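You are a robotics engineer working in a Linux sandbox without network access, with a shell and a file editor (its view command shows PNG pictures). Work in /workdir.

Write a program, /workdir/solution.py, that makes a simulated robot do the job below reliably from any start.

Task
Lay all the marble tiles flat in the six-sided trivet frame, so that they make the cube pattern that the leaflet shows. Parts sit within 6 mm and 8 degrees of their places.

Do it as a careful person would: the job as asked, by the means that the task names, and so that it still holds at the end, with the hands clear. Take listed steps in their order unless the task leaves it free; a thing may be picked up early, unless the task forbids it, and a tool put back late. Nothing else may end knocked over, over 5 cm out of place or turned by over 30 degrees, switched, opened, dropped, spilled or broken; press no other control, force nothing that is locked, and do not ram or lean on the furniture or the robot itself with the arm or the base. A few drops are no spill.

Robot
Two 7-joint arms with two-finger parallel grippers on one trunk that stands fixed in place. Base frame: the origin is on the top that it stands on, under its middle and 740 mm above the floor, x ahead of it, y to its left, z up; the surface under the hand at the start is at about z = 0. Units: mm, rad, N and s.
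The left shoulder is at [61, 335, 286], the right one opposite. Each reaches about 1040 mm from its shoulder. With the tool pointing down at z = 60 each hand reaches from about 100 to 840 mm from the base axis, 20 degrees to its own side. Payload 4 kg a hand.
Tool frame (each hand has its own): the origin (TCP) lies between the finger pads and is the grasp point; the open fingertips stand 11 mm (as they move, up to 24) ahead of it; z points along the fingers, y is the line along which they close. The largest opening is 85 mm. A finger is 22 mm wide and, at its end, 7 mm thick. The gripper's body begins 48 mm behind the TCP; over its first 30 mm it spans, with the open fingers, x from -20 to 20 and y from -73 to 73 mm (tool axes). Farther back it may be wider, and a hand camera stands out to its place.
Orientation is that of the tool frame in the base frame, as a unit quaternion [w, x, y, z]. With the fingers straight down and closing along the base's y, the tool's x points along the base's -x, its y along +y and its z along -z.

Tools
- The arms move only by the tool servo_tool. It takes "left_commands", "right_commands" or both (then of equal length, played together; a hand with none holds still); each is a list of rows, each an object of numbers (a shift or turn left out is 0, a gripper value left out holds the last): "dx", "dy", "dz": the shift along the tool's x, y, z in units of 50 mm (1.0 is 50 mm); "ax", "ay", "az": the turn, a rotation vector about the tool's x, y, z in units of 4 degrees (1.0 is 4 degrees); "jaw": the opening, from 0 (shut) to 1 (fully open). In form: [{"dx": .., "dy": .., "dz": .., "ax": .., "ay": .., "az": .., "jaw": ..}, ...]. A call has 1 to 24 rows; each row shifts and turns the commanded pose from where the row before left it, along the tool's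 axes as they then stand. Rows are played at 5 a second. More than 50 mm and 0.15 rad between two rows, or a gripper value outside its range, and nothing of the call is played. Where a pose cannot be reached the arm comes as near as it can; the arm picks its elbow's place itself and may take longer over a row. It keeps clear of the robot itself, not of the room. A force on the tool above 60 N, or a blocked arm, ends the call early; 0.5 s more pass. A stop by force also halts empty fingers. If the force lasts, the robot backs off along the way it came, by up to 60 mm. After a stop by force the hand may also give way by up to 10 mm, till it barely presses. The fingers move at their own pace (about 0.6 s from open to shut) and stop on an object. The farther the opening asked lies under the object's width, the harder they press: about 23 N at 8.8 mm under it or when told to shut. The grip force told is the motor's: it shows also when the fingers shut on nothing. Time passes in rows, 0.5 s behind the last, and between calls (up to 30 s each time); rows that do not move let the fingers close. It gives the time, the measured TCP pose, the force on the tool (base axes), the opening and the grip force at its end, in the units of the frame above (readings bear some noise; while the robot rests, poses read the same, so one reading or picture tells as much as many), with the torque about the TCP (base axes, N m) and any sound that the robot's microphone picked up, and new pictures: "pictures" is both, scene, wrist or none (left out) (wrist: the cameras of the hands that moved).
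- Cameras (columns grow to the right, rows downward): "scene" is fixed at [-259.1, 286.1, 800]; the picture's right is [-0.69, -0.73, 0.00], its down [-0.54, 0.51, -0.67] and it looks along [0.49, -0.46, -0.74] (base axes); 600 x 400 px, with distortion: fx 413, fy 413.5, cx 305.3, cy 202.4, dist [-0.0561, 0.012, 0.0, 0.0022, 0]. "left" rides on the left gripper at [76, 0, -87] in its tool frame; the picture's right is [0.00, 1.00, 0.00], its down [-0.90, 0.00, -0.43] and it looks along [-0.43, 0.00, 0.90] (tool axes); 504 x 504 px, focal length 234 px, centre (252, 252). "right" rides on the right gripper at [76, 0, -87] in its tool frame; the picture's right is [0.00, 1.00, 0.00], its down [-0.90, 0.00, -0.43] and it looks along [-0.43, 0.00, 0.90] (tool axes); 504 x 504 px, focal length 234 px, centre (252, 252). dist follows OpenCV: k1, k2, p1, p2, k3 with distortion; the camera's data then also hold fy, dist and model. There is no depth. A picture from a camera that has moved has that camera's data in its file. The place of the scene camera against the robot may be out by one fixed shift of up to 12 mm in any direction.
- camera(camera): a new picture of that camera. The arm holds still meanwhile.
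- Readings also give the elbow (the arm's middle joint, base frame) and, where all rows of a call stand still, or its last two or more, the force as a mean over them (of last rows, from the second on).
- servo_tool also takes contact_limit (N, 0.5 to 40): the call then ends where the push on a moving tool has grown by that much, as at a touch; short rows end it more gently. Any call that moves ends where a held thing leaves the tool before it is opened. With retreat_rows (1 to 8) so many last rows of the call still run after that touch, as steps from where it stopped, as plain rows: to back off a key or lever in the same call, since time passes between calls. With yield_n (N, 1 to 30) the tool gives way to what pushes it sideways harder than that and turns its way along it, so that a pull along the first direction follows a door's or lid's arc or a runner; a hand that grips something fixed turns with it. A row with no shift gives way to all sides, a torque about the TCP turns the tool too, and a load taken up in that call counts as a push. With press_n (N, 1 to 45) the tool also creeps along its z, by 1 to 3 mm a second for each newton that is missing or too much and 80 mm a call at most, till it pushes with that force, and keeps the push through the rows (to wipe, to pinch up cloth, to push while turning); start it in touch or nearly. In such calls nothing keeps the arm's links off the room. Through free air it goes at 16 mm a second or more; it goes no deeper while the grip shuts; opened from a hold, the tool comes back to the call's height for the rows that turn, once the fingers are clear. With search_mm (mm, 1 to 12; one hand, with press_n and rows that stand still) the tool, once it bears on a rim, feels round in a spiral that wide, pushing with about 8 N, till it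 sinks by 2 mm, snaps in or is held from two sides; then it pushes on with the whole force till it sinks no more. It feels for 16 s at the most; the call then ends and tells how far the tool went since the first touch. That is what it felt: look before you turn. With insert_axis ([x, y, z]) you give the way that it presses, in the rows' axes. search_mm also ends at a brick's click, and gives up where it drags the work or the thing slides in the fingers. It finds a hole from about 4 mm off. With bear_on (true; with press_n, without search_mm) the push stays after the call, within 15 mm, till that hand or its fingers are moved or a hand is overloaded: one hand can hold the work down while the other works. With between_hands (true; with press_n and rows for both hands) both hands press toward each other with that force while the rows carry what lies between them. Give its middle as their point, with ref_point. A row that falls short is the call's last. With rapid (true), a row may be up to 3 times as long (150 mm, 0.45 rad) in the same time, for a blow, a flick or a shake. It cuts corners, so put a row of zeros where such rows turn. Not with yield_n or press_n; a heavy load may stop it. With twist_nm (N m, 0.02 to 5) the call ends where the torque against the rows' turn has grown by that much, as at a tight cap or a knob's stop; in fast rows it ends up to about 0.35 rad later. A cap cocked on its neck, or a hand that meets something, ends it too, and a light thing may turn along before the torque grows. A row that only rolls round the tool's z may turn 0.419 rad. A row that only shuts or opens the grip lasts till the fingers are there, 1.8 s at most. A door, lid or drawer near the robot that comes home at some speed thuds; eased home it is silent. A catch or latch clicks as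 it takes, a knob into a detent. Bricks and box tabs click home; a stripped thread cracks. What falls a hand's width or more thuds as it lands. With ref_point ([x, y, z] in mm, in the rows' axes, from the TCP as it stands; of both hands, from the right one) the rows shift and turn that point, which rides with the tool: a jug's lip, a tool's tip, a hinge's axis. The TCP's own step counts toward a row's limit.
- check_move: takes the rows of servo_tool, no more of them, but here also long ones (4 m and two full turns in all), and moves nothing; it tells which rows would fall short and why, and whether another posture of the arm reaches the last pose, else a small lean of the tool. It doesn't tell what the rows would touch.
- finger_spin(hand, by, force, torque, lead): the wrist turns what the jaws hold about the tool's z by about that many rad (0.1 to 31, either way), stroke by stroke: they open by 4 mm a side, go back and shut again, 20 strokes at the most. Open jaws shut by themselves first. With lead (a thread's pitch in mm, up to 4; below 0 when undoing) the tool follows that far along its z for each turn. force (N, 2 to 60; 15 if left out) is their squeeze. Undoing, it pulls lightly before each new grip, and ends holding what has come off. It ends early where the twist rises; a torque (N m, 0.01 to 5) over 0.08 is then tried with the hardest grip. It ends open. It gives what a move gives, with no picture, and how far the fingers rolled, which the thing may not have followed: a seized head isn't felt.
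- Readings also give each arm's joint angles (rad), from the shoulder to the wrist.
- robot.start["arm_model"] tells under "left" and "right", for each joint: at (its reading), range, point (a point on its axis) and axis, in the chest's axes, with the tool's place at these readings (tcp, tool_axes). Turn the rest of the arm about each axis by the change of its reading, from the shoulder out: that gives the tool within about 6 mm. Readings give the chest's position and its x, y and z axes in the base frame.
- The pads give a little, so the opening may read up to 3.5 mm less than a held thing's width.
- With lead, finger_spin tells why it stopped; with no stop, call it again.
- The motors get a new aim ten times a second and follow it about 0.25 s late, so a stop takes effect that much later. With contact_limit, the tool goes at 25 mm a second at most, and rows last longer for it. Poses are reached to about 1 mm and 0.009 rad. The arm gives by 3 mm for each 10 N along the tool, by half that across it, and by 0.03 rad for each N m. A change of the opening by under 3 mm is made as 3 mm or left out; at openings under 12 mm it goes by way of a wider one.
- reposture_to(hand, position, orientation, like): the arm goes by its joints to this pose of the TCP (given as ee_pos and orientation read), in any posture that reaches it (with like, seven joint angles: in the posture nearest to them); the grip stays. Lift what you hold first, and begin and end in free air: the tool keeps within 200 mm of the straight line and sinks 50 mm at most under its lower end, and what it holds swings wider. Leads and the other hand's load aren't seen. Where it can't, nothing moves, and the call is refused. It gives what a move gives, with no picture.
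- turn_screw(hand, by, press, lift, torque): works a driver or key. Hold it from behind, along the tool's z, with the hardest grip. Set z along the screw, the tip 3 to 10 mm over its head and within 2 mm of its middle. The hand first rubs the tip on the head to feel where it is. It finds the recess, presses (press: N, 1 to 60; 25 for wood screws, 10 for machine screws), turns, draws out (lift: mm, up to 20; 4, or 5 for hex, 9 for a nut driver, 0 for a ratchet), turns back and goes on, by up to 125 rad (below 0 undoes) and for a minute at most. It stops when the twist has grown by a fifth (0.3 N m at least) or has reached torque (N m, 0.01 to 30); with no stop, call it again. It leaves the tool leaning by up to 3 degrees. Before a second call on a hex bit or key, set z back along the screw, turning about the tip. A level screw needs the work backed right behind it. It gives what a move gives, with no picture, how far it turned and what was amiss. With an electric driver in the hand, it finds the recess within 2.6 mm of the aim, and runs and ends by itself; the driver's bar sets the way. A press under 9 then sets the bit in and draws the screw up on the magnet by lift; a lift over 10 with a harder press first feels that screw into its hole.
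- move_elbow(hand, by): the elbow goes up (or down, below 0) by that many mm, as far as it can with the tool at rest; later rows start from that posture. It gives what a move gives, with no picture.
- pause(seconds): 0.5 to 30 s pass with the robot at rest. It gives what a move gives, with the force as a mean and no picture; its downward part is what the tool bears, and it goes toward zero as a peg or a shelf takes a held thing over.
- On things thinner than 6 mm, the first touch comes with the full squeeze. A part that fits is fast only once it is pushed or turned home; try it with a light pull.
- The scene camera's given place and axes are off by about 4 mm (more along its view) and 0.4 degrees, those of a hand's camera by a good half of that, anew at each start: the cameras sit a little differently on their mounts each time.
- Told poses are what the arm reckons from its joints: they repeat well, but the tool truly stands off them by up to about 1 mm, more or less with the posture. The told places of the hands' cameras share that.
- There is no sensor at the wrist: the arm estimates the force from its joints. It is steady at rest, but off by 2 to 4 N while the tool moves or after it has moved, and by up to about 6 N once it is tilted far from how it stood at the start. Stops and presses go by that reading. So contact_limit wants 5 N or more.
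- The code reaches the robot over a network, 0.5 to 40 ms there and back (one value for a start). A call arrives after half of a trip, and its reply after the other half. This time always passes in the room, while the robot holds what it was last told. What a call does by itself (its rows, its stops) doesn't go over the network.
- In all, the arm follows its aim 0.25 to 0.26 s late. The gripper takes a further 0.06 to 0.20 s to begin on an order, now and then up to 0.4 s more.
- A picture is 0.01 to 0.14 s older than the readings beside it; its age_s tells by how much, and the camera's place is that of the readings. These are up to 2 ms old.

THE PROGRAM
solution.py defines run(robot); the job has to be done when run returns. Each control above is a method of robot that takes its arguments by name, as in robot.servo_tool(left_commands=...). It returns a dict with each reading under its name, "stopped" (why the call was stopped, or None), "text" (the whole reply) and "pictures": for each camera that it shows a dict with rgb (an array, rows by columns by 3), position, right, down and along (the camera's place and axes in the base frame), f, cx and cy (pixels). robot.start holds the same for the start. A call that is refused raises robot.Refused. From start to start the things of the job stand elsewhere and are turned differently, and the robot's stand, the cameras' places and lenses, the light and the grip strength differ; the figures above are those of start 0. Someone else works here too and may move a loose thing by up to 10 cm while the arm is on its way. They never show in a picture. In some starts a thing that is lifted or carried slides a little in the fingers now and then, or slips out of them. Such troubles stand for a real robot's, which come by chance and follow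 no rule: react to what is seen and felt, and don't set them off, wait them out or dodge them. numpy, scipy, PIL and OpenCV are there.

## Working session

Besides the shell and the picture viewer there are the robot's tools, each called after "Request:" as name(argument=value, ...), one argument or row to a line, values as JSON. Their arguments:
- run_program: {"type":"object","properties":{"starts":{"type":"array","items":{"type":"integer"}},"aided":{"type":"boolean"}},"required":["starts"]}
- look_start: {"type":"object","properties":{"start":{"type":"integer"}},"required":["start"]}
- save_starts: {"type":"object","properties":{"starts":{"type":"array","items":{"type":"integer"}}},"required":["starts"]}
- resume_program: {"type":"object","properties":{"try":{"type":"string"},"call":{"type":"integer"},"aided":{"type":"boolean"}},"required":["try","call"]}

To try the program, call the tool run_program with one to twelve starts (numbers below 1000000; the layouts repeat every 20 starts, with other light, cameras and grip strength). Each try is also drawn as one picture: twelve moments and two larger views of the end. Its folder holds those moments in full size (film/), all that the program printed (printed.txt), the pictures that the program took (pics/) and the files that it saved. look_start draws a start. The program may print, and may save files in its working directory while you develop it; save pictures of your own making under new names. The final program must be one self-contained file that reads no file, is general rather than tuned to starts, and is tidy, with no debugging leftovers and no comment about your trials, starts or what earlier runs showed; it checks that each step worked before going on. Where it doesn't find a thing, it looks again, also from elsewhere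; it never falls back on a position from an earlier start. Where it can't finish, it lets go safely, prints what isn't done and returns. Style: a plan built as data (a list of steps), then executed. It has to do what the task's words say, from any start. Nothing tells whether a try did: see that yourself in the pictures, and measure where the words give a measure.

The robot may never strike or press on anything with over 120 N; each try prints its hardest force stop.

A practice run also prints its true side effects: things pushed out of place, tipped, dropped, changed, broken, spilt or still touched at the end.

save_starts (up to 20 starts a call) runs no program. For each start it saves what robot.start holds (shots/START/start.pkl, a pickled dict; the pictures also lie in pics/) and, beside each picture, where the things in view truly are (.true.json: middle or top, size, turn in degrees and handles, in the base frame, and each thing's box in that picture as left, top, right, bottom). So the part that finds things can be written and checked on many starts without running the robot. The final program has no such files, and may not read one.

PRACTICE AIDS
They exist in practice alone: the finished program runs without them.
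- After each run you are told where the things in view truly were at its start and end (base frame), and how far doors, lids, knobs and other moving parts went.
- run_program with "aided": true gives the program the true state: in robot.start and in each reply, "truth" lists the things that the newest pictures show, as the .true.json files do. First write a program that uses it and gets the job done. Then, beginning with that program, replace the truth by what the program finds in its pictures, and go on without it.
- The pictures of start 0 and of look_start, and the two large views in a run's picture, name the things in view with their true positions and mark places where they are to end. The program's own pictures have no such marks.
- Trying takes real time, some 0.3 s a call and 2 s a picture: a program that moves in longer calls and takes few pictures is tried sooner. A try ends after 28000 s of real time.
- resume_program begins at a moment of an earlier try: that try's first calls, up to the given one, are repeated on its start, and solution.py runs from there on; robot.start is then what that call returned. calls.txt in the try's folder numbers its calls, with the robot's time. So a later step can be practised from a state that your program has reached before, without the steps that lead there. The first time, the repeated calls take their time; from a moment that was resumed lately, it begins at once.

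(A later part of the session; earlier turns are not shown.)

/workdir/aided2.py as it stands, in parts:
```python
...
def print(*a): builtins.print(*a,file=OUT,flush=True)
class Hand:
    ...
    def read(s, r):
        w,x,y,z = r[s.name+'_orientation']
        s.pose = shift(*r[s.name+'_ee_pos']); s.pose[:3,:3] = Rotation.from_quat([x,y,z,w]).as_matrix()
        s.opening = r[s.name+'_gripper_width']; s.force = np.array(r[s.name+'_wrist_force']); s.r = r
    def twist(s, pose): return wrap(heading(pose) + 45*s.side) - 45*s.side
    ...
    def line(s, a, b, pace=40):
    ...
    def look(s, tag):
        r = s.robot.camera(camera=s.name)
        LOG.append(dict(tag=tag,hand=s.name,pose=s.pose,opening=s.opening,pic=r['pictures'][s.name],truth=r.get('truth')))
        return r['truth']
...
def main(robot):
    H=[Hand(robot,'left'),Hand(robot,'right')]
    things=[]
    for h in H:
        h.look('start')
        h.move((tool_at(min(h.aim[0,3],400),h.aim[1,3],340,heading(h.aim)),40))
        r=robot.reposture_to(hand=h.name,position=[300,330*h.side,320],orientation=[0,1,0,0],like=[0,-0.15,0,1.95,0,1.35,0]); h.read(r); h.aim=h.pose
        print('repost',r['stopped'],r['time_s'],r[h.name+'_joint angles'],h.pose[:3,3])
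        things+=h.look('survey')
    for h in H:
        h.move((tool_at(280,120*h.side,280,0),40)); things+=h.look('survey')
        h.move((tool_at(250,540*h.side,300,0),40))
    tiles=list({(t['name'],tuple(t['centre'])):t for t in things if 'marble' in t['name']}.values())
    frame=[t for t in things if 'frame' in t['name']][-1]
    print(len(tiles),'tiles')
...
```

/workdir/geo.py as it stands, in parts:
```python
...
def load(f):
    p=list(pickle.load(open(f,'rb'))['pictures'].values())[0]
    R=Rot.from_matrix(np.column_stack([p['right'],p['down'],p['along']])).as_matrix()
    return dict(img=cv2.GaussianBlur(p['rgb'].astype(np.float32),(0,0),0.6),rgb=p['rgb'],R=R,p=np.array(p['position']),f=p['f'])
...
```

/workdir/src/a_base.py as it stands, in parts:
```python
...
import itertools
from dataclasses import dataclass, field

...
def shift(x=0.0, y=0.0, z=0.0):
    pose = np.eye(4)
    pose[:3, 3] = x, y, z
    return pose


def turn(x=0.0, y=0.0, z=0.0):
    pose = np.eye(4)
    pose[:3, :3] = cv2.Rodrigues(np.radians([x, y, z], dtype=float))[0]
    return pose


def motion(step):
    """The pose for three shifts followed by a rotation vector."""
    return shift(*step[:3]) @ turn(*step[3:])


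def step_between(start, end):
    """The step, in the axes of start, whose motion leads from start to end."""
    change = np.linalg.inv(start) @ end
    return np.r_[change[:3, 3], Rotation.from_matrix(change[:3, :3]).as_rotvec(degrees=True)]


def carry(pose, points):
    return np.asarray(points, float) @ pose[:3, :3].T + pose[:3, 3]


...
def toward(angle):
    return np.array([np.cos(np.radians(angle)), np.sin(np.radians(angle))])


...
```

View /workdir/pics/m1.png

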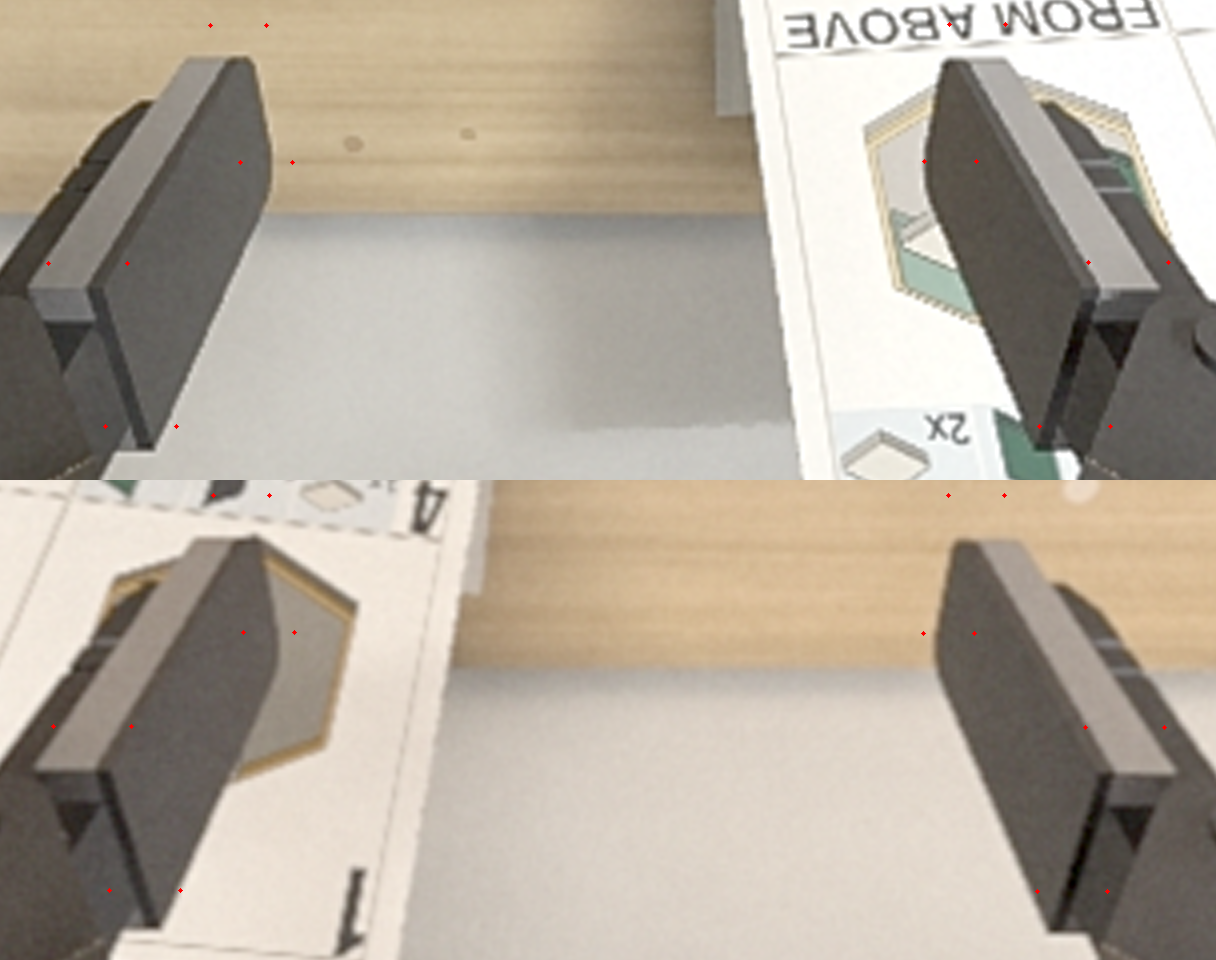

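```bash
cd /workdir; cat > src/b_shapes.py <<'E'


@dataclass
class Solid:
    """A convex body, given by its corners and by the planes that bound it."""
    corners: np.ndarray
    normals: np.ndarray
    offsets: np.ndarray

    @classmethod
    def prism(cls, polygon, bottom, top):
        polygon = np.array(polygon, float)
        runs = np.roll(polygon, -1, 0) - polygon
        sides = runs[:, ::-1] * [1, -1] / np.linalg.norm(runs, axis=1, keepdims=True)
        return cls(np.array([[*point, z] for z in (bottom, top) for point in polygon]),
                   np.vstack([np.pad(sides, ((0, 0), (0, 1))), [0, 0, -1], [0, 0, 1]]),
                   np.r_[(sides * polygon).sum(1), -bottom, top])

    @classmethod
    def box(cls, xs, ys, zs):
        (x0, x1), (y0, y1) = sorted(xs), sorted(ys)
        return cls.prism([(x0, y0), (x1, y0), (x1, y1), (x0, y1)], *zs)

    def at(self, pose):
        normals = self.normals @ pose[:3, :3].T
        return Solid(carry(pose, self.corners), normals, self.offsets + normals @ pose[:3, 3])

    def distance(self, points):
        """How far the points are outside, at the least; negative inside."""
        return (points @ self.normals.T - self.offsets).max(-1)

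    def hides(self, points, eye, margin=0.0):
        start = points @ self.normals.T - self.offsets - margin
        slope = (eye - points) @ self.normals.T + 1e-9
        enters = np.where(slope < 0, -start / slope, 0).max(-1)
        leaves = np.where(slope > 0, -start / slope, 1).min(-1)
        return np.maximum(enters, 0.01) < leaves


@dataclass
class Outline:
    """A thing's edges as short pieces, each with the normals of the two faces that meet there."""
    middles: np.ndarray
    halves: np.ndarray
    faces: np.ndarray
    weights: np.ndarray

    @classmethod
    def of(cls, edges, piece=11.0):
        pieces = []
        for start, end, faces in edges:
            run = np.subtract(end, start, dtype=float)
            count = max(1, round(np.linalg.norm(run) / piece))
            pieces += [(start + run * (i + 0.5) / count, run / count / 2, faces, 1.0) for i in range(count)]
        return cls(*(np.array(column, float) for column in zip(*pieces)))

    def at(self, pose, weight=1.0):
        axes = pose[:3, :3].T
        return Outline(carry(pose, self.middles), self.halves @ axes, self.faces @ axes, self.weights * weight)

    def __add__(self, other):
        return Outline(*map(np.concatenate, zip(vars(self).values(), vars(other).values())))


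# ---------------------------------------------------------------- the things

COLOURS = ("white", "green", "black")
TILE_SIDE, TILE_WIDTH, TILE_HEIGHT = 44.0, 38.1, 18.0
BOARD_TOP, FLOOR_TOP, RIM_TOP = 8.0, 14.0, 24.0
RIM_INSIDE, RIM_OUTSIDE = 78.3, 83.3
PITCH = 44.8                            # a tile's side together with its share of the joints
LAID_TOP = FLOOR_TOP + TILE_HEIGHT
UP = np.array([0.0, 0.0, 1.0])


def hexagon(apothem):
    return [toward(30 + 60 * k) * apothem / np.cos(np.pi / 6) for k in range(6)]


def level_edges(polygon, z, trim):
    """The sides of a polygon at height z, a little short of its corners, with their outward normals."""
    for start, end in zip(np.array(polygon, float), np.roll(polygon, -1, 0)):
        along = (end - start) / np.linalg.norm(end - start)
        yield np.r_[start + trim * along, z], np.r_[end - trim * along, z], np.array([along[1], -along[0], 0])


def tile_outline():
    rhombus = [(TILE_WIDTH, 0), (0, TILE_SIDE / 2), (-TILE_WIDTH, 0), (0, -TILE_SIDE / 2)]
    return Outline.of((start, end, (side, way * UP)) for way in (1, -1)
                      for start, end, side in level_edges(rhombus, way * TILE_HEIGHT / 2, 4))


def rim_outline():
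    edges = [(start, end, (UP, UP)) for apothem in (RIM_INSIDE, RIM_OUTSIDE)
             for start, end, _ in level_edges(hexagon(apothem), RIM_TOP, 4)]
    edges += [(start, end, (-side, -side)) for start, end, side in level_edges(hexagon(RIM_INSIDE), FLOOR_TOP, 8)]
    edges += [(start, end, (side, side)) for start, end, side in level_edges(hexagon(RIM_OUTSIDE), 0, 4)]
    return Outline.of(edges)


def fingertip(opening):
    """How far the fingertips stand ahead of the TCP; they swing on links as they close."""
    return np.sqrt(57.15 ** 2 - (opening / 2 - 5.2) ** 2) - 32.7


def pad_outline(opening):
    tip, edges = fingertip(opening), []
    for way in (1, -1):
        face, seam, back = (way * (opening / 2 + depth) for depth in PAD_LAYERS)
        edges += [((x, y, tip - 35), (x, y, tip - 7)) for x, y in ((-11, face), (11, seam), (11, back))]
        edges += [((-6, face, tip), (6, face, tip)),
                  ((11, seam + way, tip - PAD_LENGTH), (11, back - way, tip - PAD_LENGTH)),
                  ((11, seam + way, tip - PAD_ROUNDING), (11, back - way, tip - PAD_ROUNDING))]
    return Outline.of([(start, end, (-UP, -UP)) for start, end in edges], piece=7.0)


def gripper_solids(opening):
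    tip, half = fingertip(opening), opening / 2
    solids = [Solid.box((-25, 25), (-75, 75), (-75, -54))]
    for way in (1, -1):
        solids += [Solid.box((-11, 11), (way * half, way * (half + 8)), (tip - 38, tip)),
                   Solid.box((-8, 8), (way * half, way * (half + 17)), (tip - 45, tip - 6)),
                   Solid.box((-18, 18), (way * (half - 3), way * 95), (-75, tip - 43))]
    return solids


PAD_LAYERS, PAD_LENGTH, PAD_ROUNDING = (0.0, 1.3, 7.5), 37.5, 2.0
TILE_SOLID = Solid.prism([(35, -1.8), (35, 1.8), (0, 22), (-35, 1.8), (-35, -1.8), (0, -22)], -9, 9)
TILE_OUTLINE = tile_outline()
FIXED_TILE = shift(0, 1.5 * PITCH, FLOOR_TOP + TILE_HEIGHT / 2)     # the frame's y axis points at it
FRAME_OUTLINE = rim_outline() + TILE_OUTLINE.at(FIXED_TILE)
FRAME_SOLIDS = [Solid.prism(hexagon(RIM_OUTSIDE), 0, FLOOR_TOP), TILE_SOLID.at(FIXED_TILE)] + [
    Solid.box((RIM_INSIDE, RIM_OUTSIDE), (-47, 47), (0, RIM_TOP)).at(turn(z=60 * k)) for k in range(6)]
E
cat > src/c_view.py <<'E'


# ---------------------------------------------------------------- seeing

def ramp(values, zero, one):
    return np.clip((values - zero) / (one - zero), 0, 1)


def edge_strength(gradient, brightness):
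    """Between 0 and 1; dark parts of a picture need less contrast than bright ones."""
    contrast = (gradient / (0.025 * brightness + 1.5)) ** 2
    return contrast / (contrast + 2)


class View:
    """A hand camera's picture, with the camera's pose and the parts of the hand that block it."""
    DIRECTIONS = 16

    def __init__(self, picture, pose, blockers):
        self.image = cv2.GaussianBlur(np.asarray(picture["rgb"], np.float32), (0, 0), 0.7)
        self.focal = picture["f"]
        self.centre = np.array([picture["cx"], picture["cy"]]) - 0.5
        self.size = np.array(self.image.shape[1::-1])
        self.pose, self.eye, self.blockers = pose, pose[:3, 3], blockers

    def project(self, points):
        seen = (points - self.eye) @ self.pose[:3, :3]
        return seen[..., :2] / np.maximum(seen[..., 2:], 1) * self.focal + self.centre

    def pixels(self, points):
        """Row and column indices; points outside the picture fall on its border."""
        spots = np.clip(self.project(points) + 0.5, 0, self.size - 1).astype(int)
        return spots[..., 1], spots[..., 0]

    def covered(self, solids, grow):
        mask = np.zeros(self.image.shape[:2], np.uint8)
        for solid in solids:
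            corners = np.clip(self.project(solid.corners), -9000, 9000).round().astype(np.int32)
            cv2.fillConvexPoly(mask, cv2.convexHull(corners), 1)
        return cv2.dilate(mask, np.ones((2 * grow + 1,) * 2, np.uint8)) > 0

    @cached_property
    def clear(self):
        """Where the picture shows the room and not the hand."""
        return np.pad(~self.covered(self.blockers, 2)[5:-5, 5:-5], 5)

    @cached_property
    def colour_maps(self):
        """How much each pixel looks like each kind of marble."""
        image = cv2.GaussianBlur(self.image, (0, 0), 1.0)
        high, low = image.max(2), image.min(2)
        window = np.ones((int(62 * self.focal / (self.eye[2] - LAID_TOP)) | 1,) * 2, np.uint8)
        ground = cv2.morphologyEx(low, cv2.MORPH_OPEN, window)
        green = ramp((image[..., 1] - np.maximum(image[..., 0], 0.9 * image[..., 2])) / (high + 25), 0.11, 0.2)
        black = ramp(high / np.percentile(high[self.clear], 65), 0.55, 0.42)
        white = ramp(low / (ground + 1), 1.08, 1.2) * ramp(low / (high + 1), 0.62, 0.72)
        return {"green": green, "black": black * (1 - green), "white": white * (1 - black) * (1 - green)}

    @cached_property
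    def edge_maps(self):
        """For each direction, how near each pixel is to an edge that runs that way."""
        dx, dy = (cv2.Sobel(self.image, -1, *order, scale=1 / 8) for order in ((1, 0), (0, 1)))
        brightness, maps = self.image.mean(2), []
        grid = np.stack(np.meshgrid(*[np.arange(-5, 6)] * 2), -1)
        for k in range(self.DIRECTIONS):
            along, across = (toward(180 * k / self.DIRECTIONS + more) for more in (0, 90))
            stroke = np.exp(-0.5 * (grid @ along / 2.8) ** 2 - 0.5 * (grid @ across / 0.5) ** 2)
            over, beside = (np.linalg.norm(cv2.filter2D(float(x) * dx + float(y) * dy, -1, stroke / stroke.sum()), axis=2)
                            for x, y in (across, along))
            gradient = np.maximum(over - 1.5 * beside, 0)
            crest = gradient / (cv2.dilate(gradient, np.ones((5, 5), np.uint8)) + 1e-3)
            wide = cv2.dilate(edge_strength(gradient, brightness) * crest ** 2, np.ones((3, 3), np.uint8))
            maps.append(cv2.GaussianBlur(wide, (0, 0), 1.2))
        return np.array(maps)

    def edges_near(self, outline, blockers, reach):
        """For the visible pieces of an outline: their normals in the picture and the edges found across them."""
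        sight = self.eye - outline.middles
        sight /= np.linalg.norm(sight, axis=1, keepdims=True)
        shown = np.einsum("nfk,nk->nf", outline.faces, sight).max(1) > 0.05
        for ends in (outline.middles - 0.7 * outline.halves, outline.middles + 0.7 * outline.halves):
            shown &= self.clear[self.pixels(ends)]
            for solid in blockers:
                shown &= ~solid.hides(ends, self.eye)
        if not shown.any():
            return None
        middles = self.project(outline.middles[shown])
        halves = self.project((outline.middles + outline.halves)[shown]) - middles
        normals = halves[:, ::-1] * [-1, 1] / (np.linalg.norm(halves, axis=1, keepdims=True) + 1e-9)
        offsets = np.arange(-2 * reach - 2, 2 * reach + 3) / 2
        spots = (middles[:, None, None] + halves[:, None, None] * np.linspace(-1, 1, 11)[:, None, None]
                 + normals[:, None, None] * offsets[:, None]).astype(np.float32)
        profiles = cv2.remap(self.image, spots.reshape(len(middles), -1, 2), None, cv2.INTER_CUBIC,
                             borderMode=cv2.BORDER_REPLICATE).reshape(*spots.shape[:3], 3).mean(1)
        gradient = np.linalg.norm(profiles[:, 2:] - profiles[:, :-2], axis=2)
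        before, here, after = gradient[:, :-2], gradient[:, 1:-1], gradient[:, 2:]
        strengths = edge_strength(here, profiles[:, 2:-2].mean(2)) * ((here >= before) & (here > after))
        strengths *= np.sqrt(here / (cv2.dilate(here, np.ones((1, 15), np.uint8)) + 1e-6))
        places = offsets[2:-2] + 0.25 * (after - before) / np.maximum(2 * here - before - after, np.abs(after - before) + 1e-6)
        best = np.argsort(-strengths, axis=1)[:, :5]
        return shown, normals, np.take_along_axis(places, best, 1), np.take_along_axis(strengths, best, 1)


def edge_evidence(outline, pose, views, blockers, reach):
    """For all pieces in all views: how a step of the pose moves them, the edges near them, and their weights."""
    placed, parts = outline.at(pose), []
    for view in views:
        found = view.edges_near(placed, blockers, reach)
        if found:
            shown, normals, places, strengths = found
            moved = np.array([view.project(carry(pose @ motion(step), outline.middles[shown])) for step in np.eye(6) / 10])
            slopes = 10 * ((moved - view.project(placed.middles[shown])) * normals).sum(2).T
            parts.append((slopes, places, strengths, outline.weights[shown]))
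    return [np.concatenate(column) for column in zip(*parts)]


def search_step(evidence, spread, rng):
    """The step within the spread that puts most pieces on edges, by a narrowing random search."""
    slopes, places, strengths, weights = evidence
    steps = rng.normal(size=(1200, 6)) * spread
    for width, scale in zip((2.0, 1.5, 1.2, 1.0, 0.8, 0.8), (0.5, 0.35, 0.2, 0.12, 0.07, 0.0)):
        misses = ((steps @ slopes.T)[..., None] - places).astype(np.float32)
        scores = (strengths * np.exp(-0.5 * (misses / width) ** 2)).max(2) @ weights / weights.sum()
        best = steps[np.argsort(0.004 * ((steps / spread) ** 2).sum(1) - scores)[:30]]
        steps = np.vstack([best, np.repeat(best, 12, 0) + rng.normal(size=(360, 6)) * spread * scale])
    return steps[0]


def fit(outline, guess, views, spread, blockers=()):
    """The pose near the guess at which the outline lies on the pictures' edges, and the share of it that does.

    spread tells how far the guess may be out, in the six steps of its own axes.
    """
    spread, pose, support = np.maximum(spread, 1e-3), guess, 0.0
    for stage, reach in enumerate((int(min(6 + 3 * spread[:3].max(), 30)), 4, 4)):
        evidence = edge_evidence(outline, pose, views, blockers, reach)
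        if not evidence or len(evidence[0]) < 5:
            return guess, 0.0
        slopes, places, strengths, weights = evidence
        step = search_step(evidence, spread, np.random.default_rng(0)) if stage == 0 else np.zeros(6)
        so_far, pieces = step_between(guess, pose), np.arange(len(slopes))
        for _ in range(6):
            matches = strengths * np.exp(-0.5 * ((places - (slopes @ step)[:, None]) / 0.9) ** 2)
            best = matches.argmax(1)
            trust = matches[pieces, best] * weights
            step = np.linalg.solve(slopes.T * trust @ slopes + np.diag(0.3 / spread ** 2),
                                   slopes.T * trust @ places[pieces, best] - 0.3 * so_far / spread ** 2)
        pose, support = pose @ motion(step), trust.sum() / weights.sum()
    return pose, support


def camera_mount(picture, tool, opening):
    """Where the camera truly sits on the tool, from the finger pads in its picture, and how well they fit."""
    told = shift(*picture["position"])
    told[:3, :3] = Rotation.from_matrix(np.column_stack([picture[axis] for axis in ("right", "down", "along")])).as_matrix()
    tool_in_camera = np.linalg.inv(told) @ tool
    error, support = fit(pad_outline(opening).at(tool_in_camera), np.eye(4), [View(picture, np.eye(4), [])],
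                         (2, 2, 2.5, 0.25, 0.25, 0.25))
    return np.linalg.inv(error @ tool_in_camera), support
E
sed -i 's/^from dataclasses import dataclass, field/from dataclasses import dataclass\nfrom functools import cached_property/' src/a_base.py
cat > dev.py <<'E'
import glob,pickle,time
from PIL import Image
for f in sorted(glob.glob('/workdir/src/*.py')): exec(compile(open(f).read(),f,'exec'))
np.set_printoptions(suppress=True,linewidth=200)
def tp(t): return shift(*t['centre']) @ turn(z=t['yaw'])
def draw(view,items,scale=2,gamma=.7):
    im=cv2.resize((255*(np.clip(view.image,0,255)/255.)**gamma).astype(np.uint8),None,fx=scale,fy=scale,interpolation=cv2.INTER_CUBIC)
    for o,col,bl in items:
        f=view.edges_near(o,bl,3)
        if f is None: continue
        for a,b in zip(view.project((o.middles-.5*o.halves)[f[0]]),view.project((o.middles+.5*o.halves)[f[0]])):
            cv2.line(im,tuple(((a+.5)*scale*16-8).astype(int).tolist()),tuple(((b+.5)*scale*16-8).astype(int).tolist()),col,1,cv2.LINE_AA,4)
    return im
def sheet(ims,cols,name='pics/m1.png'):
    h=max(i.shape[0] for i in ims);w=max(i.shape[1] for i in ims)
    M=np.zeros((h*((len(ims)+cols-1)//cols),w*cols,3),np.uint8)
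    for k,i in enumerate(ims): M[k//cols*h:k//cols*h+i.shape[0],k%cols*w:k%cols*w+i.shape[1]]=i
    Image.fromarray(M).save('/workdir/'+name)
def loadlog(run):
    log=pickle.load(open(run+'/log.pkl','rb')); M={}
    for l in log:
        if l['hand'] not in M and l['tag']=='survey': M[l['hand']]=camera_mount(l['pic'],l['pose'],l['opening'])[0]
    for l in log: l['view']=lambda l=l: View(l['pic'],l['pose']@M[l['hand']],[s.at(l['pose']) for s in gripper_solids(l['opening'])])
    return log
E
cat > t_pad.py <<'E'
exec(open('dev.py').read())
E=[];RES=[];S=[]
for i in range(20):
    d=pickle.load(open(f'shots/{i}/start.pkl','rb'))
    for c in('left','right'):
        p=d['pictures'][c]; w,x,y,z=d[c+'_orientation']; T=shift(*d[c+'_ee_pos']); T[:3,:3]=Rotation.from_quat([x,y,z,w]).as_matrix()
        op=d[c+'_gripper_width']; M,s=camera_mount(p,T,op)
        C=shift(*p['position']); C[:3,:3]=np.column_stack([p['right'],p['down'],p['along']])
        E.append(np.r_[M[:3,3],step_between(np.linalg.inv(T)@C,M)[3:]]); S.append(s)
        sh,n,pl,st=View(p,M,[]).edges_near(pad_outline(op),[],3); j=(st*np.exp(-pl**2/4)).argmax(1); RES.append(pl[np.arange(len(j)),j])
E=np.array(E); print(E.mean(0).round(2),E.std(0).round(2)); print(np.sort(np.round(S,2))[[0,1,2,5,20,-1]])
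RES=np.array(RES); print(np.median(RES,0).round(2).reshape(2,-1)); print((np.median(abs(RES-np.median(RES,0)),0)*1.5).round(2).reshape(2,-1))
E
time python3 t_pad.py
```

```text
[ 75.27   0.09 -87.02   0.    -0.02   0.01] [1.8  1.32 2.3  0.06 0.08 0.13]
[0.51 0.71 0.71 0.72 0.73 0.77]
[[ 0.01  0.06  0.04  0.05 -0.01 -0.03 -0.04 -0.02 -2.3  -2.15 -1.99  1.16  0.   -0.02 -0.01  1.94]
 [ 0.01  0.01  0.01  0.02 -0.09 -0.06 -0.07 -0.03  2.23  2.05  1.89 -1.16  0.03  0.03  0.1  -1.86]]
[[0.14 0.18 0.19 0.17 0.12 0.11 0.1  0.11 0.17 0.2  0.17 0.41 0.1  0.07 0.12 0.41]
 [0.15 0.12 0.12 0.13 0.09 0.07 0.08 0.09 0.26 0.23 0.22 0.58 0.09 0.07 0.13 0.34]]
real	0m1.446s
user	0m1.405s
sys	0m0.167s
```

```bash
cd /workdir && ls && ls src && cat src/a_base.py src/b_shapes.py src/c_view.py
```

```text
aided.py
aided2.py
dev.py
geo.py
geo2.py
lib0.py
mont.py
pics
runs
shots
solution.py
src
start0
t_pad.py
a_base.py
b_shapes.py
c_view.py
"""Lays the marble tiles into the six-sided trivet frame in the leaflet's cube pattern.

Lengths are in mm and angles in degrees; a pose is a 4 x 4 matrix in the base frame.
"""
import itertools
from dataclasses import dataclass
from functools import cached_property

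import cv2
import numpy as np
from scipy.spatial.transform import Rotation


# ---------------------------------------------------------------- geometry

def shift(x=0.0, y=0.0, z=0.0):
    pose = np.eye(4)
    pose[:3, 3] = x, y, z
    return pose


def turn(x=0.0, y=0.0, z=0.0):
    pose = np.eye(4)
    pose[:3, :3] = cv2.Rodrigues(np.radians([x, y, z], dtype=float))[0]
    return pose


def motion(step):
    """The pose for three shifts followed by a rotation vector."""
    return shift(*step[:3]) @ turn(*step[3:])


def step_between(start, end):
    """The step, in the axes of start, whose motion leads from start to end."""
    change = np.linalg.inv(start) @ end
    return np.r_[change[:3, 3], Rotation.from_matrix(change[:3, :3]).as_rotvec(degrees=True)]


def carry(pose, points):
    return np.asarray(points, float) @ pose[:3, :3].T + pose[:3, 3]


def heading(pose):
    return np.degrees(np.arctan2(pose[1, 0], pose[0, 0]))


def tilt(pose):
    return np.degrees(np.arccos(min(1.0, abs(pose[2, 2]))))


def wrap(angle, period=360.0):
    return (angle + period / 2) % period - period / 2


def toward(angle):
    return np.array([np.cos(np.radians(angle)), np.sin(np.radians(angle))])


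def apart(first, second):
    """The level distance between two poses."""
    return np.linalg.norm(first[:2, 3] - second[:2, 3])


@dataclass
class Solid:
    """A convex body, given by its corners and by the planes that bound it."""
    corners: np.ndarray
    normals: np.ndarray
    offsets: np.ndarray

    @classmethod
    def prism(cls, polygon, bottom, top):
        polygon = np.array(polygon, float)
        runs = np.roll(polygon, -1, 0) - polygon
        sides = runs[:, ::-1] * [1, -1] / np.linalg.norm(runs, axis=1, keepdims=True)
        return cls(np.array([[*point, z] for z in (bottom, top) for point in polygon]),
                   np.vstack([np.pad(sides, ((0, 0), (0, 1))), [0, 0, -1], [0, 0, 1]]),
                   np.r_[(sides * polygon).sum(1), -bottom, top])

    @classmethod
    def box(cls, xs, ys, zs):
        (x0, x1), (y0, y1) = sorted(xs), sorted(ys)
        return cls.prism([(x0, y0), (x1, y0), (x1, y1), (x0, y1)], *zs)

    def at(self, pose):
        normals = self.normals @ pose[:3, :3].T
        return Solid(carry(pose, self.corners), normals, self.offsets + normals @ pose[:3, 3])

    def distance(self, points):
        """How far the points are outside, at the least; negative inside."""
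        return (points @ self.normals.T - self.offsets).max(-1)

    def hides(self, points, eye, margin=0.0):
        start = points @ self.normals.T - self.offsets - margin
        slope = (eye - points) @ self.normals.T + 1e-9
        enters = np.where(slope < 0, -start / slope, 0).max(-1)
        leaves = np.where(slope > 0, -start / slope, 1).min(-1)
        return np.maximum(enters, 0.01) < leaves


@dataclass
class Outline:
    """A thing's edges as short pieces, each with the normals of the two faces that meet there."""
    middles: np.ndarray
    halves: np.ndarray
    faces: np.ndarray
    weights: np.ndarray

    @classmethod
    def of(cls, edges, piece=11.0):
        pieces = []
        for start, end, faces in edges:
            run = np.subtract(end, start, dtype=float)
            count = max(1, round(np.linalg.norm(run) / piece))
            pieces += [(start + run * (i + 0.5) / count, run / count / 2, faces, 1.0) for i in range(count)]
        return cls(*(np.array(column, float) for column in zip(*pieces)))

    def at(self, pose, weight=1.0):
        axes = pose[:3, :3].T
        return Outline(carry(pose, self.middles), self.halves @ axes, self.faces @ axes, self.weights * weight)

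    def __add__(self, other):
        return Outline(*map(np.concatenate, zip(vars(self).values(), vars(other).values())))


# ---------------------------------------------------------------- the things

COLOURS = ("white", "green", "black")
TILE_SIDE, TILE_WIDTH, TILE_HEIGHT = 44.0, 38.1, 18.0
BOARD_TOP, FLOOR_TOP, RIM_TOP = 8.0, 14.0, 24.0
RIM_INSIDE, RIM_OUTSIDE = 78.3, 83.3
PITCH = 44.8                            # a tile's side together with its share of the joints
LAID_TOP = FLOOR_TOP + TILE_HEIGHT
UP = np.array([0.0, 0.0, 1.0])


def hexagon(apothem):
    return [toward(30 + 60 * k) * apothem / np.cos(np.pi / 6) for k in range(6)]


def level_edges(polygon, z, trim):
    """The sides of a polygon at height z, a little short of its corners, with their outward normals."""
    for start, end in zip(np.array(polygon, float), np.roll(polygon, -1, 0)):
        along = (end - start) / np.linalg.norm(end - start)
        yield np.r_[start + trim * along, z], np.r_[end - trim * along, z], np.array([along[1], -along[0], 0])


def tile_outline():
    rhombus = [(TILE_WIDTH, 0), (0, TILE_SIDE / 2), (-TILE_WIDTH, 0), (0, -TILE_SIDE / 2)]
    return Outline.of((start, end, (side, way * UP)) for way in (1, -1)
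                      for start, end, side in level_edges(rhombus, way * TILE_HEIGHT / 2, 4))


def rim_outline():
    edges = [(start, end, (UP, UP)) for apothem in (RIM_INSIDE, RIM_OUTSIDE)
             for start, end, _ in level_edges(hexagon(apothem), RIM_TOP, 4)]
    edges += [(start, end, (-side, -side)) for start, end, side in level_edges(hexagon(RIM_INSIDE), FLOOR_TOP, 8)]
    edges += [(start, end, (side, side)) for start, end, side in level_edges(hexagon(RIM_OUTSIDE), 0, 4)]
    return Outline.of(edges)


def fingertip(opening):
    """How far the fingertips stand ahead of the TCP; they swing on links as they close."""
    return np.sqrt(57.15 ** 2 - (opening / 2 - 5.2) ** 2) - 32.7


def pad_outline(opening):
    tip, edges = fingertip(opening), []
    for way in (1, -1):
        face, seam, back = (way * (opening / 2 + depth) for depth in PAD_LAYERS)
        edges += [((x, y, tip - 35), (x, y, tip - 7)) for x, y in ((-11, face), (11, seam), (11, back))]
        edges += [((-6, face, tip), (6, face, tip)),
                  ((11, seam + way, tip - PAD_LENGTH), (11, back - way, tip - PAD_LENGTH)),
                  ((11, seam + way, tip - PAD_ROUNDING), (11, back - way, tip - PAD_ROUNDING))]
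    return Outline.of([(start, end, (-UP, -UP)) for start, end in edges], piece=7.0)


def gripper_solids(opening):
    tip, half = fingertip(opening), opening / 2
    solids = [Solid.box((-25, 25), (-75, 75), (-75, -54))]
    for way in (1, -1):
        solids += [Solid.box((-11, 11), (way * half, way * (half + 8)), (tip - 38, tip)),
                   Solid.box((-8, 8), (way * half, way * (half + 17)), (tip - 45, tip - 6)),
                   Solid.box((-18, 18), (way * (half - 3), way * 95), (-75, tip - 43))]
    return solids


PAD_LAYERS, PAD_LENGTH, PAD_ROUNDING = (0.0, 1.3, 7.5), 37.5, 2.0
TILE_SOLID = Solid.prism([(35, -1.8), (35, 1.8), (0, 22), (-35, 1.8), (-35, -1.8), (0, -22)], -9, 9)
TILE_OUTLINE = tile_outline()
FIXED_TILE = shift(0, 1.5 * PITCH, FLOOR_TOP + TILE_HEIGHT / 2)     # the frame's y axis points at it
FRAME_OUTLINE = rim_outline() + TILE_OUTLINE.at(FIXED_TILE)
FRAME_SOLIDS = [Solid.prism(hexagon(RIM_OUTSIDE), 0, FLOOR_TOP), TILE_SOLID.at(FIXED_TILE)] + [
    Solid.box((RIM_INSIDE, RIM_OUTSIDE), (-47, 47), (0, RIM_TOP)).at(turn(z=60 * k)) for k in range(6)]


# ---------------------------------------------------------------- seeing

def ramp(values, zero, one):
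    return np.clip((values - zero) / (one - zero), 0, 1)


def edge_strength(gradient, brightness):
    """Between 0 and 1; dark parts of a picture need less contrast than bright ones."""
    contrast = (gradient / (0.025 * brightness + 1.5)) ** 2
    return contrast / (contrast + 2)


class View:
    """A hand camera's picture, with the camera's pose and the parts of the hand that block it."""
    DIRECTIONS = 16

    def __init__(self, picture, pose, blockers):
        self.image = cv2.GaussianBlur(np.asarray(picture["rgb"], np.float32), (0, 0), 0.7)
        self.focal = picture["f"]
        self.centre = np.array([picture["cx"], picture["cy"]]) - 0.5
        self.size = np.array(self.image.shape[1::-1])
        self.pose, self.eye, self.blockers = pose, pose[:3, 3], blockers

    def project(self, points):
        seen = (points - self.eye) @ self.pose[:3, :3]
        return seen[..., :2] / np.maximum(seen[..., 2:], 1) * self.focal + self.centre

    def pixels(self, points):
        """Row and column indices; points outside the picture fall on its border."""
        spots = np.clip(self.project(points) + 0.5, 0, self.size - 1).astype(int)
        return spots[..., 1], spots[..., 0]

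    def covered(self, solids, grow):
        mask = np.zeros(self.image.shape[:2], np.uint8)
        for solid in solids:
            corners = np.clip(self.project(solid.corners), -9000, 9000).round().astype(np.int32)
            cv2.fillConvexPoly(mask, cv2.convexHull(corners), 1)
        return cv2.dilate(mask, np.ones((2 * grow + 1,) * 2, np.uint8)) > 0

    @cached_property
    def clear(self):
        """Where the picture shows the room and not the hand."""
        return np.pad(~self.covered(self.blockers, 2)[5:-5, 5:-5], 5)

    @cached_property
    def colour_maps(self):
        """How much each pixel looks like each kind of marble."""
        image = cv2.GaussianBlur(self.image, (0, 0), 1.0)
        high, low = image.max(2), image.min(2)
        window = np.ones((int(62 * self.focal / (self.eye[2] - LAID_TOP)) | 1,) * 2, np.uint8)
        ground = cv2.morphologyEx(low, cv2.MORPH_OPEN, window)
        green = ramp((image[..., 1] - np.maximum(image[..., 0], 0.9 * image[..., 2])) / (high + 25), 0.11, 0.2)
        black = ramp(high / np.percentile(high[self.clear], 65), 0.55, 0.42)
        white = ramp(low / (ground + 1), 1.08, 1.2) * ramp(low / (high + 1), 0.62, 0.72)
        return {"green": green, "black": black * (1 - green), "white": white * (1 - black) * (1 - green)}

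    @cached_property
    def edge_maps(self):
        """For each direction, how near each pixel is to an edge that runs that way."""
        dx, dy = (cv2.Sobel(self.image, -1, *order, scale=1 / 8) for order in ((1, 0), (0, 1)))
        brightness, maps = self.image.mean(2), []
        grid = np.stack(np.meshgrid(*[np.arange(-5, 6)] * 2), -1)
        for k in range(self.DIRECTIONS):
            along, across = (toward(180 * k / self.DIRECTIONS + more) for more in (0, 90))
            stroke = np.exp(-0.5 * (grid @ along / 2.8) ** 2 - 0.5 * (grid @ across / 0.5) ** 2)
            over, beside = (np.linalg.norm(cv2.filter2D(float(x) * dx + float(y) * dy, -1, stroke / stroke.sum()), axis=2)
                            for x, y in (across, along))
            gradient = np.maximum(over - 1.5 * beside, 0)
            crest = gradient / (cv2.dilate(gradient, np.ones((5, 5), np.uint8)) + 1e-3)
            wide = cv2.dilate(edge_strength(gradient, brightness) * crest ** 2, np.ones((3, 3), np.uint8))
            maps.append(cv2.GaussianBlur(wide, (0, 0), 1.2))
        return np.array(maps)

    def edges_near(self, outline, blockers, reach):
        """For the visible pieces of an outline: their normals in the picture and the edges found across them."""
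        sight = self.eye - outline.middles
        sight /= np.linalg.norm(sight, axis=1, keepdims=True)
        shown = np.einsum("nfk,nk->nf", outline.faces, sight).max(1) > 0.05
        for ends in (outline.middles - 0.7 * outline.halves, outline.middles + 0.7 * outline.halves):
            shown &= self.clear[self.pixels(ends)]
            for solid in blockers:
                shown &= ~solid.hides(ends, self.eye)
        if not shown.any():
            return None
        middles = self.project(outline.middles[shown])
        halves = self.project((outline.middles + outline.halves)[shown]) - middles
        normals = halves[:, ::-1] * [-1, 1] / (np.linalg.norm(halves, axis=1, keepdims=True) + 1e-9)
        offsets = np.arange(-2 * reach - 2, 2 * reach + 3) / 2
        spots = (middles[:, None, None] + halves[:, None, None] * np.linspace(-1, 1, 11)[:, None, None]
                 + normals[:, None, None] * offsets[:, None]).astype(np.float32)
        profiles = cv2.remap(self.image, spots.reshape(len(middles), -1, 2), None, cv2.INTER_CUBIC,
                             borderMode=cv2.BORDER_REPLICATE).reshape(*spots.shape[:3], 3).mean(1)
        gradient = np.linalg.norm(profiles[:, 2:] - profiles[:, :-2], axis=2)
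        before, here, after = gradient[:, :-2], gradient[:, 1:-1], gradient[:, 2:]
        strengths = edge_strength(here, profiles[:, 2:-2].mean(2)) * ((here >= before) & (here > after))
        strengths *= np.sqrt(here / (cv2.dilate(here, np.ones((1, 15), np.uint8)) + 1e-6))
        places = offsets[2:-2] + 0.25 * (after - before) / np.maximum(2 * here - before - after, np.abs(after - before) + 1e-6)
        best = np.argsort(-strengths, axis=1)[:, :5]
        return shown, normals, np.take_along_axis(places, best, 1), np.take_along_axis(strengths, best, 1)


def edge_evidence(outline, pose, views, blockers, reach):
    """For all pieces in all views: how a step of the pose moves them, the edges near them, and their weights."""
    placed, parts = outline.at(pose), []
    for view in views:
        found = view.edges_near(placed, blockers, reach)
        if found:
            shown, normals, places, strengths = found
            moved = np.array([view.project(carry(pose @ motion(step), outline.middles[shown])) for step in np.eye(6) / 10])
            slopes = 10 * ((moved - view.project(placed.middles[shown])) * normals).sum(2).T
            parts.append((slopes, places, strengths, outline.weights[shown]))
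    return [np.concatenate(column) for column in zip(*parts)]


def search_step(evidence, spread, rng):
    """The step within the spread that puts most pieces on edges, by a narrowing random search."""
    slopes, places, strengths, weights = evidence
    steps = rng.normal(size=(1200, 6)) * spread
    for width, scale in zip((2.0, 1.5, 1.2, 1.0, 0.8, 0.8), (0.5, 0.35, 0.2, 0.12, 0.07, 0.0)):
        misses = ((steps @ slopes.T)[..., None] - places).astype(np.float32)
        scores = (strengths * np.exp(-0.5 * (misses / width) ** 2)).max(2) @ weights / weights.sum()
        best = steps[np.argsort(0.004 * ((steps / spread) ** 2).sum(1) - scores)[:30]]
        steps = np.vstack([best, np.repeat(best, 12, 0) + rng.normal(size=(360, 6)) * spread * scale])
    return steps[0]


def fit(outline, guess, views, spread, blockers=()):
    """The pose near the guess at which the outline lies on the pictures' edges, and the share of it that does.

    spread tells how far the guess may be out, in the six steps of its own axes.
    """
    spread, pose, support = np.maximum(spread, 1e-3), guess, 0.0
    for stage, reach in enumerate((int(min(6 + 3 * spread[:3].max(), 30)), 4, 4)):
        evidence = edge_evidence(outline, pose, views, blockers, reach)
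        if not evidence or len(evidence[0]) < 5:
            return guess, 0.0
        slopes, places, strengths, weights = evidence
        step = search_step(evidence, spread, np.random.default_rng(0)) if stage == 0 else np.zeros(6)
        so_far, pieces = step_between(guess, pose), np.arange(len(slopes))
        for _ in range(6):
            matches = strengths * np.exp(-0.5 * ((places - (slopes @ step)[:, None]) / 0.9) ** 2)
            best = matches.argmax(1)
            trust = matches[pieces, best] * weights
            step = np.linalg.solve(slopes.T * trust @ slopes + np.diag(0.3 / spread ** 2),
                                   slopes.T * trust @ places[pieces, best] - 0.3 * so_far / spread ** 2)
        pose, support = pose @ motion(step), trust.sum() / weights.sum()
    return pose, support


def camera_mount(picture, tool, opening):
    """Where the camera truly sits on the tool, from the finger pads in its picture, and how well they fit."""
    told = shift(*picture["position"])
    told[:3, :3] = Rotation.from_matrix(np.column_stack([picture[axis] for axis in ("right", "down", "along")])).as_matrix()
    tool_in_camera = np.linalg.inv(told) @ tool
    error, support = fit(pad_outline(opening).at(tool_in_camera), np.eye(4), [View(picture, np.eye(4), [])],
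                         (2, 2, 2.5, 0.25, 0.25, 0.25))
    return np.linalg.inv(error @ tool_in_camera), support
```

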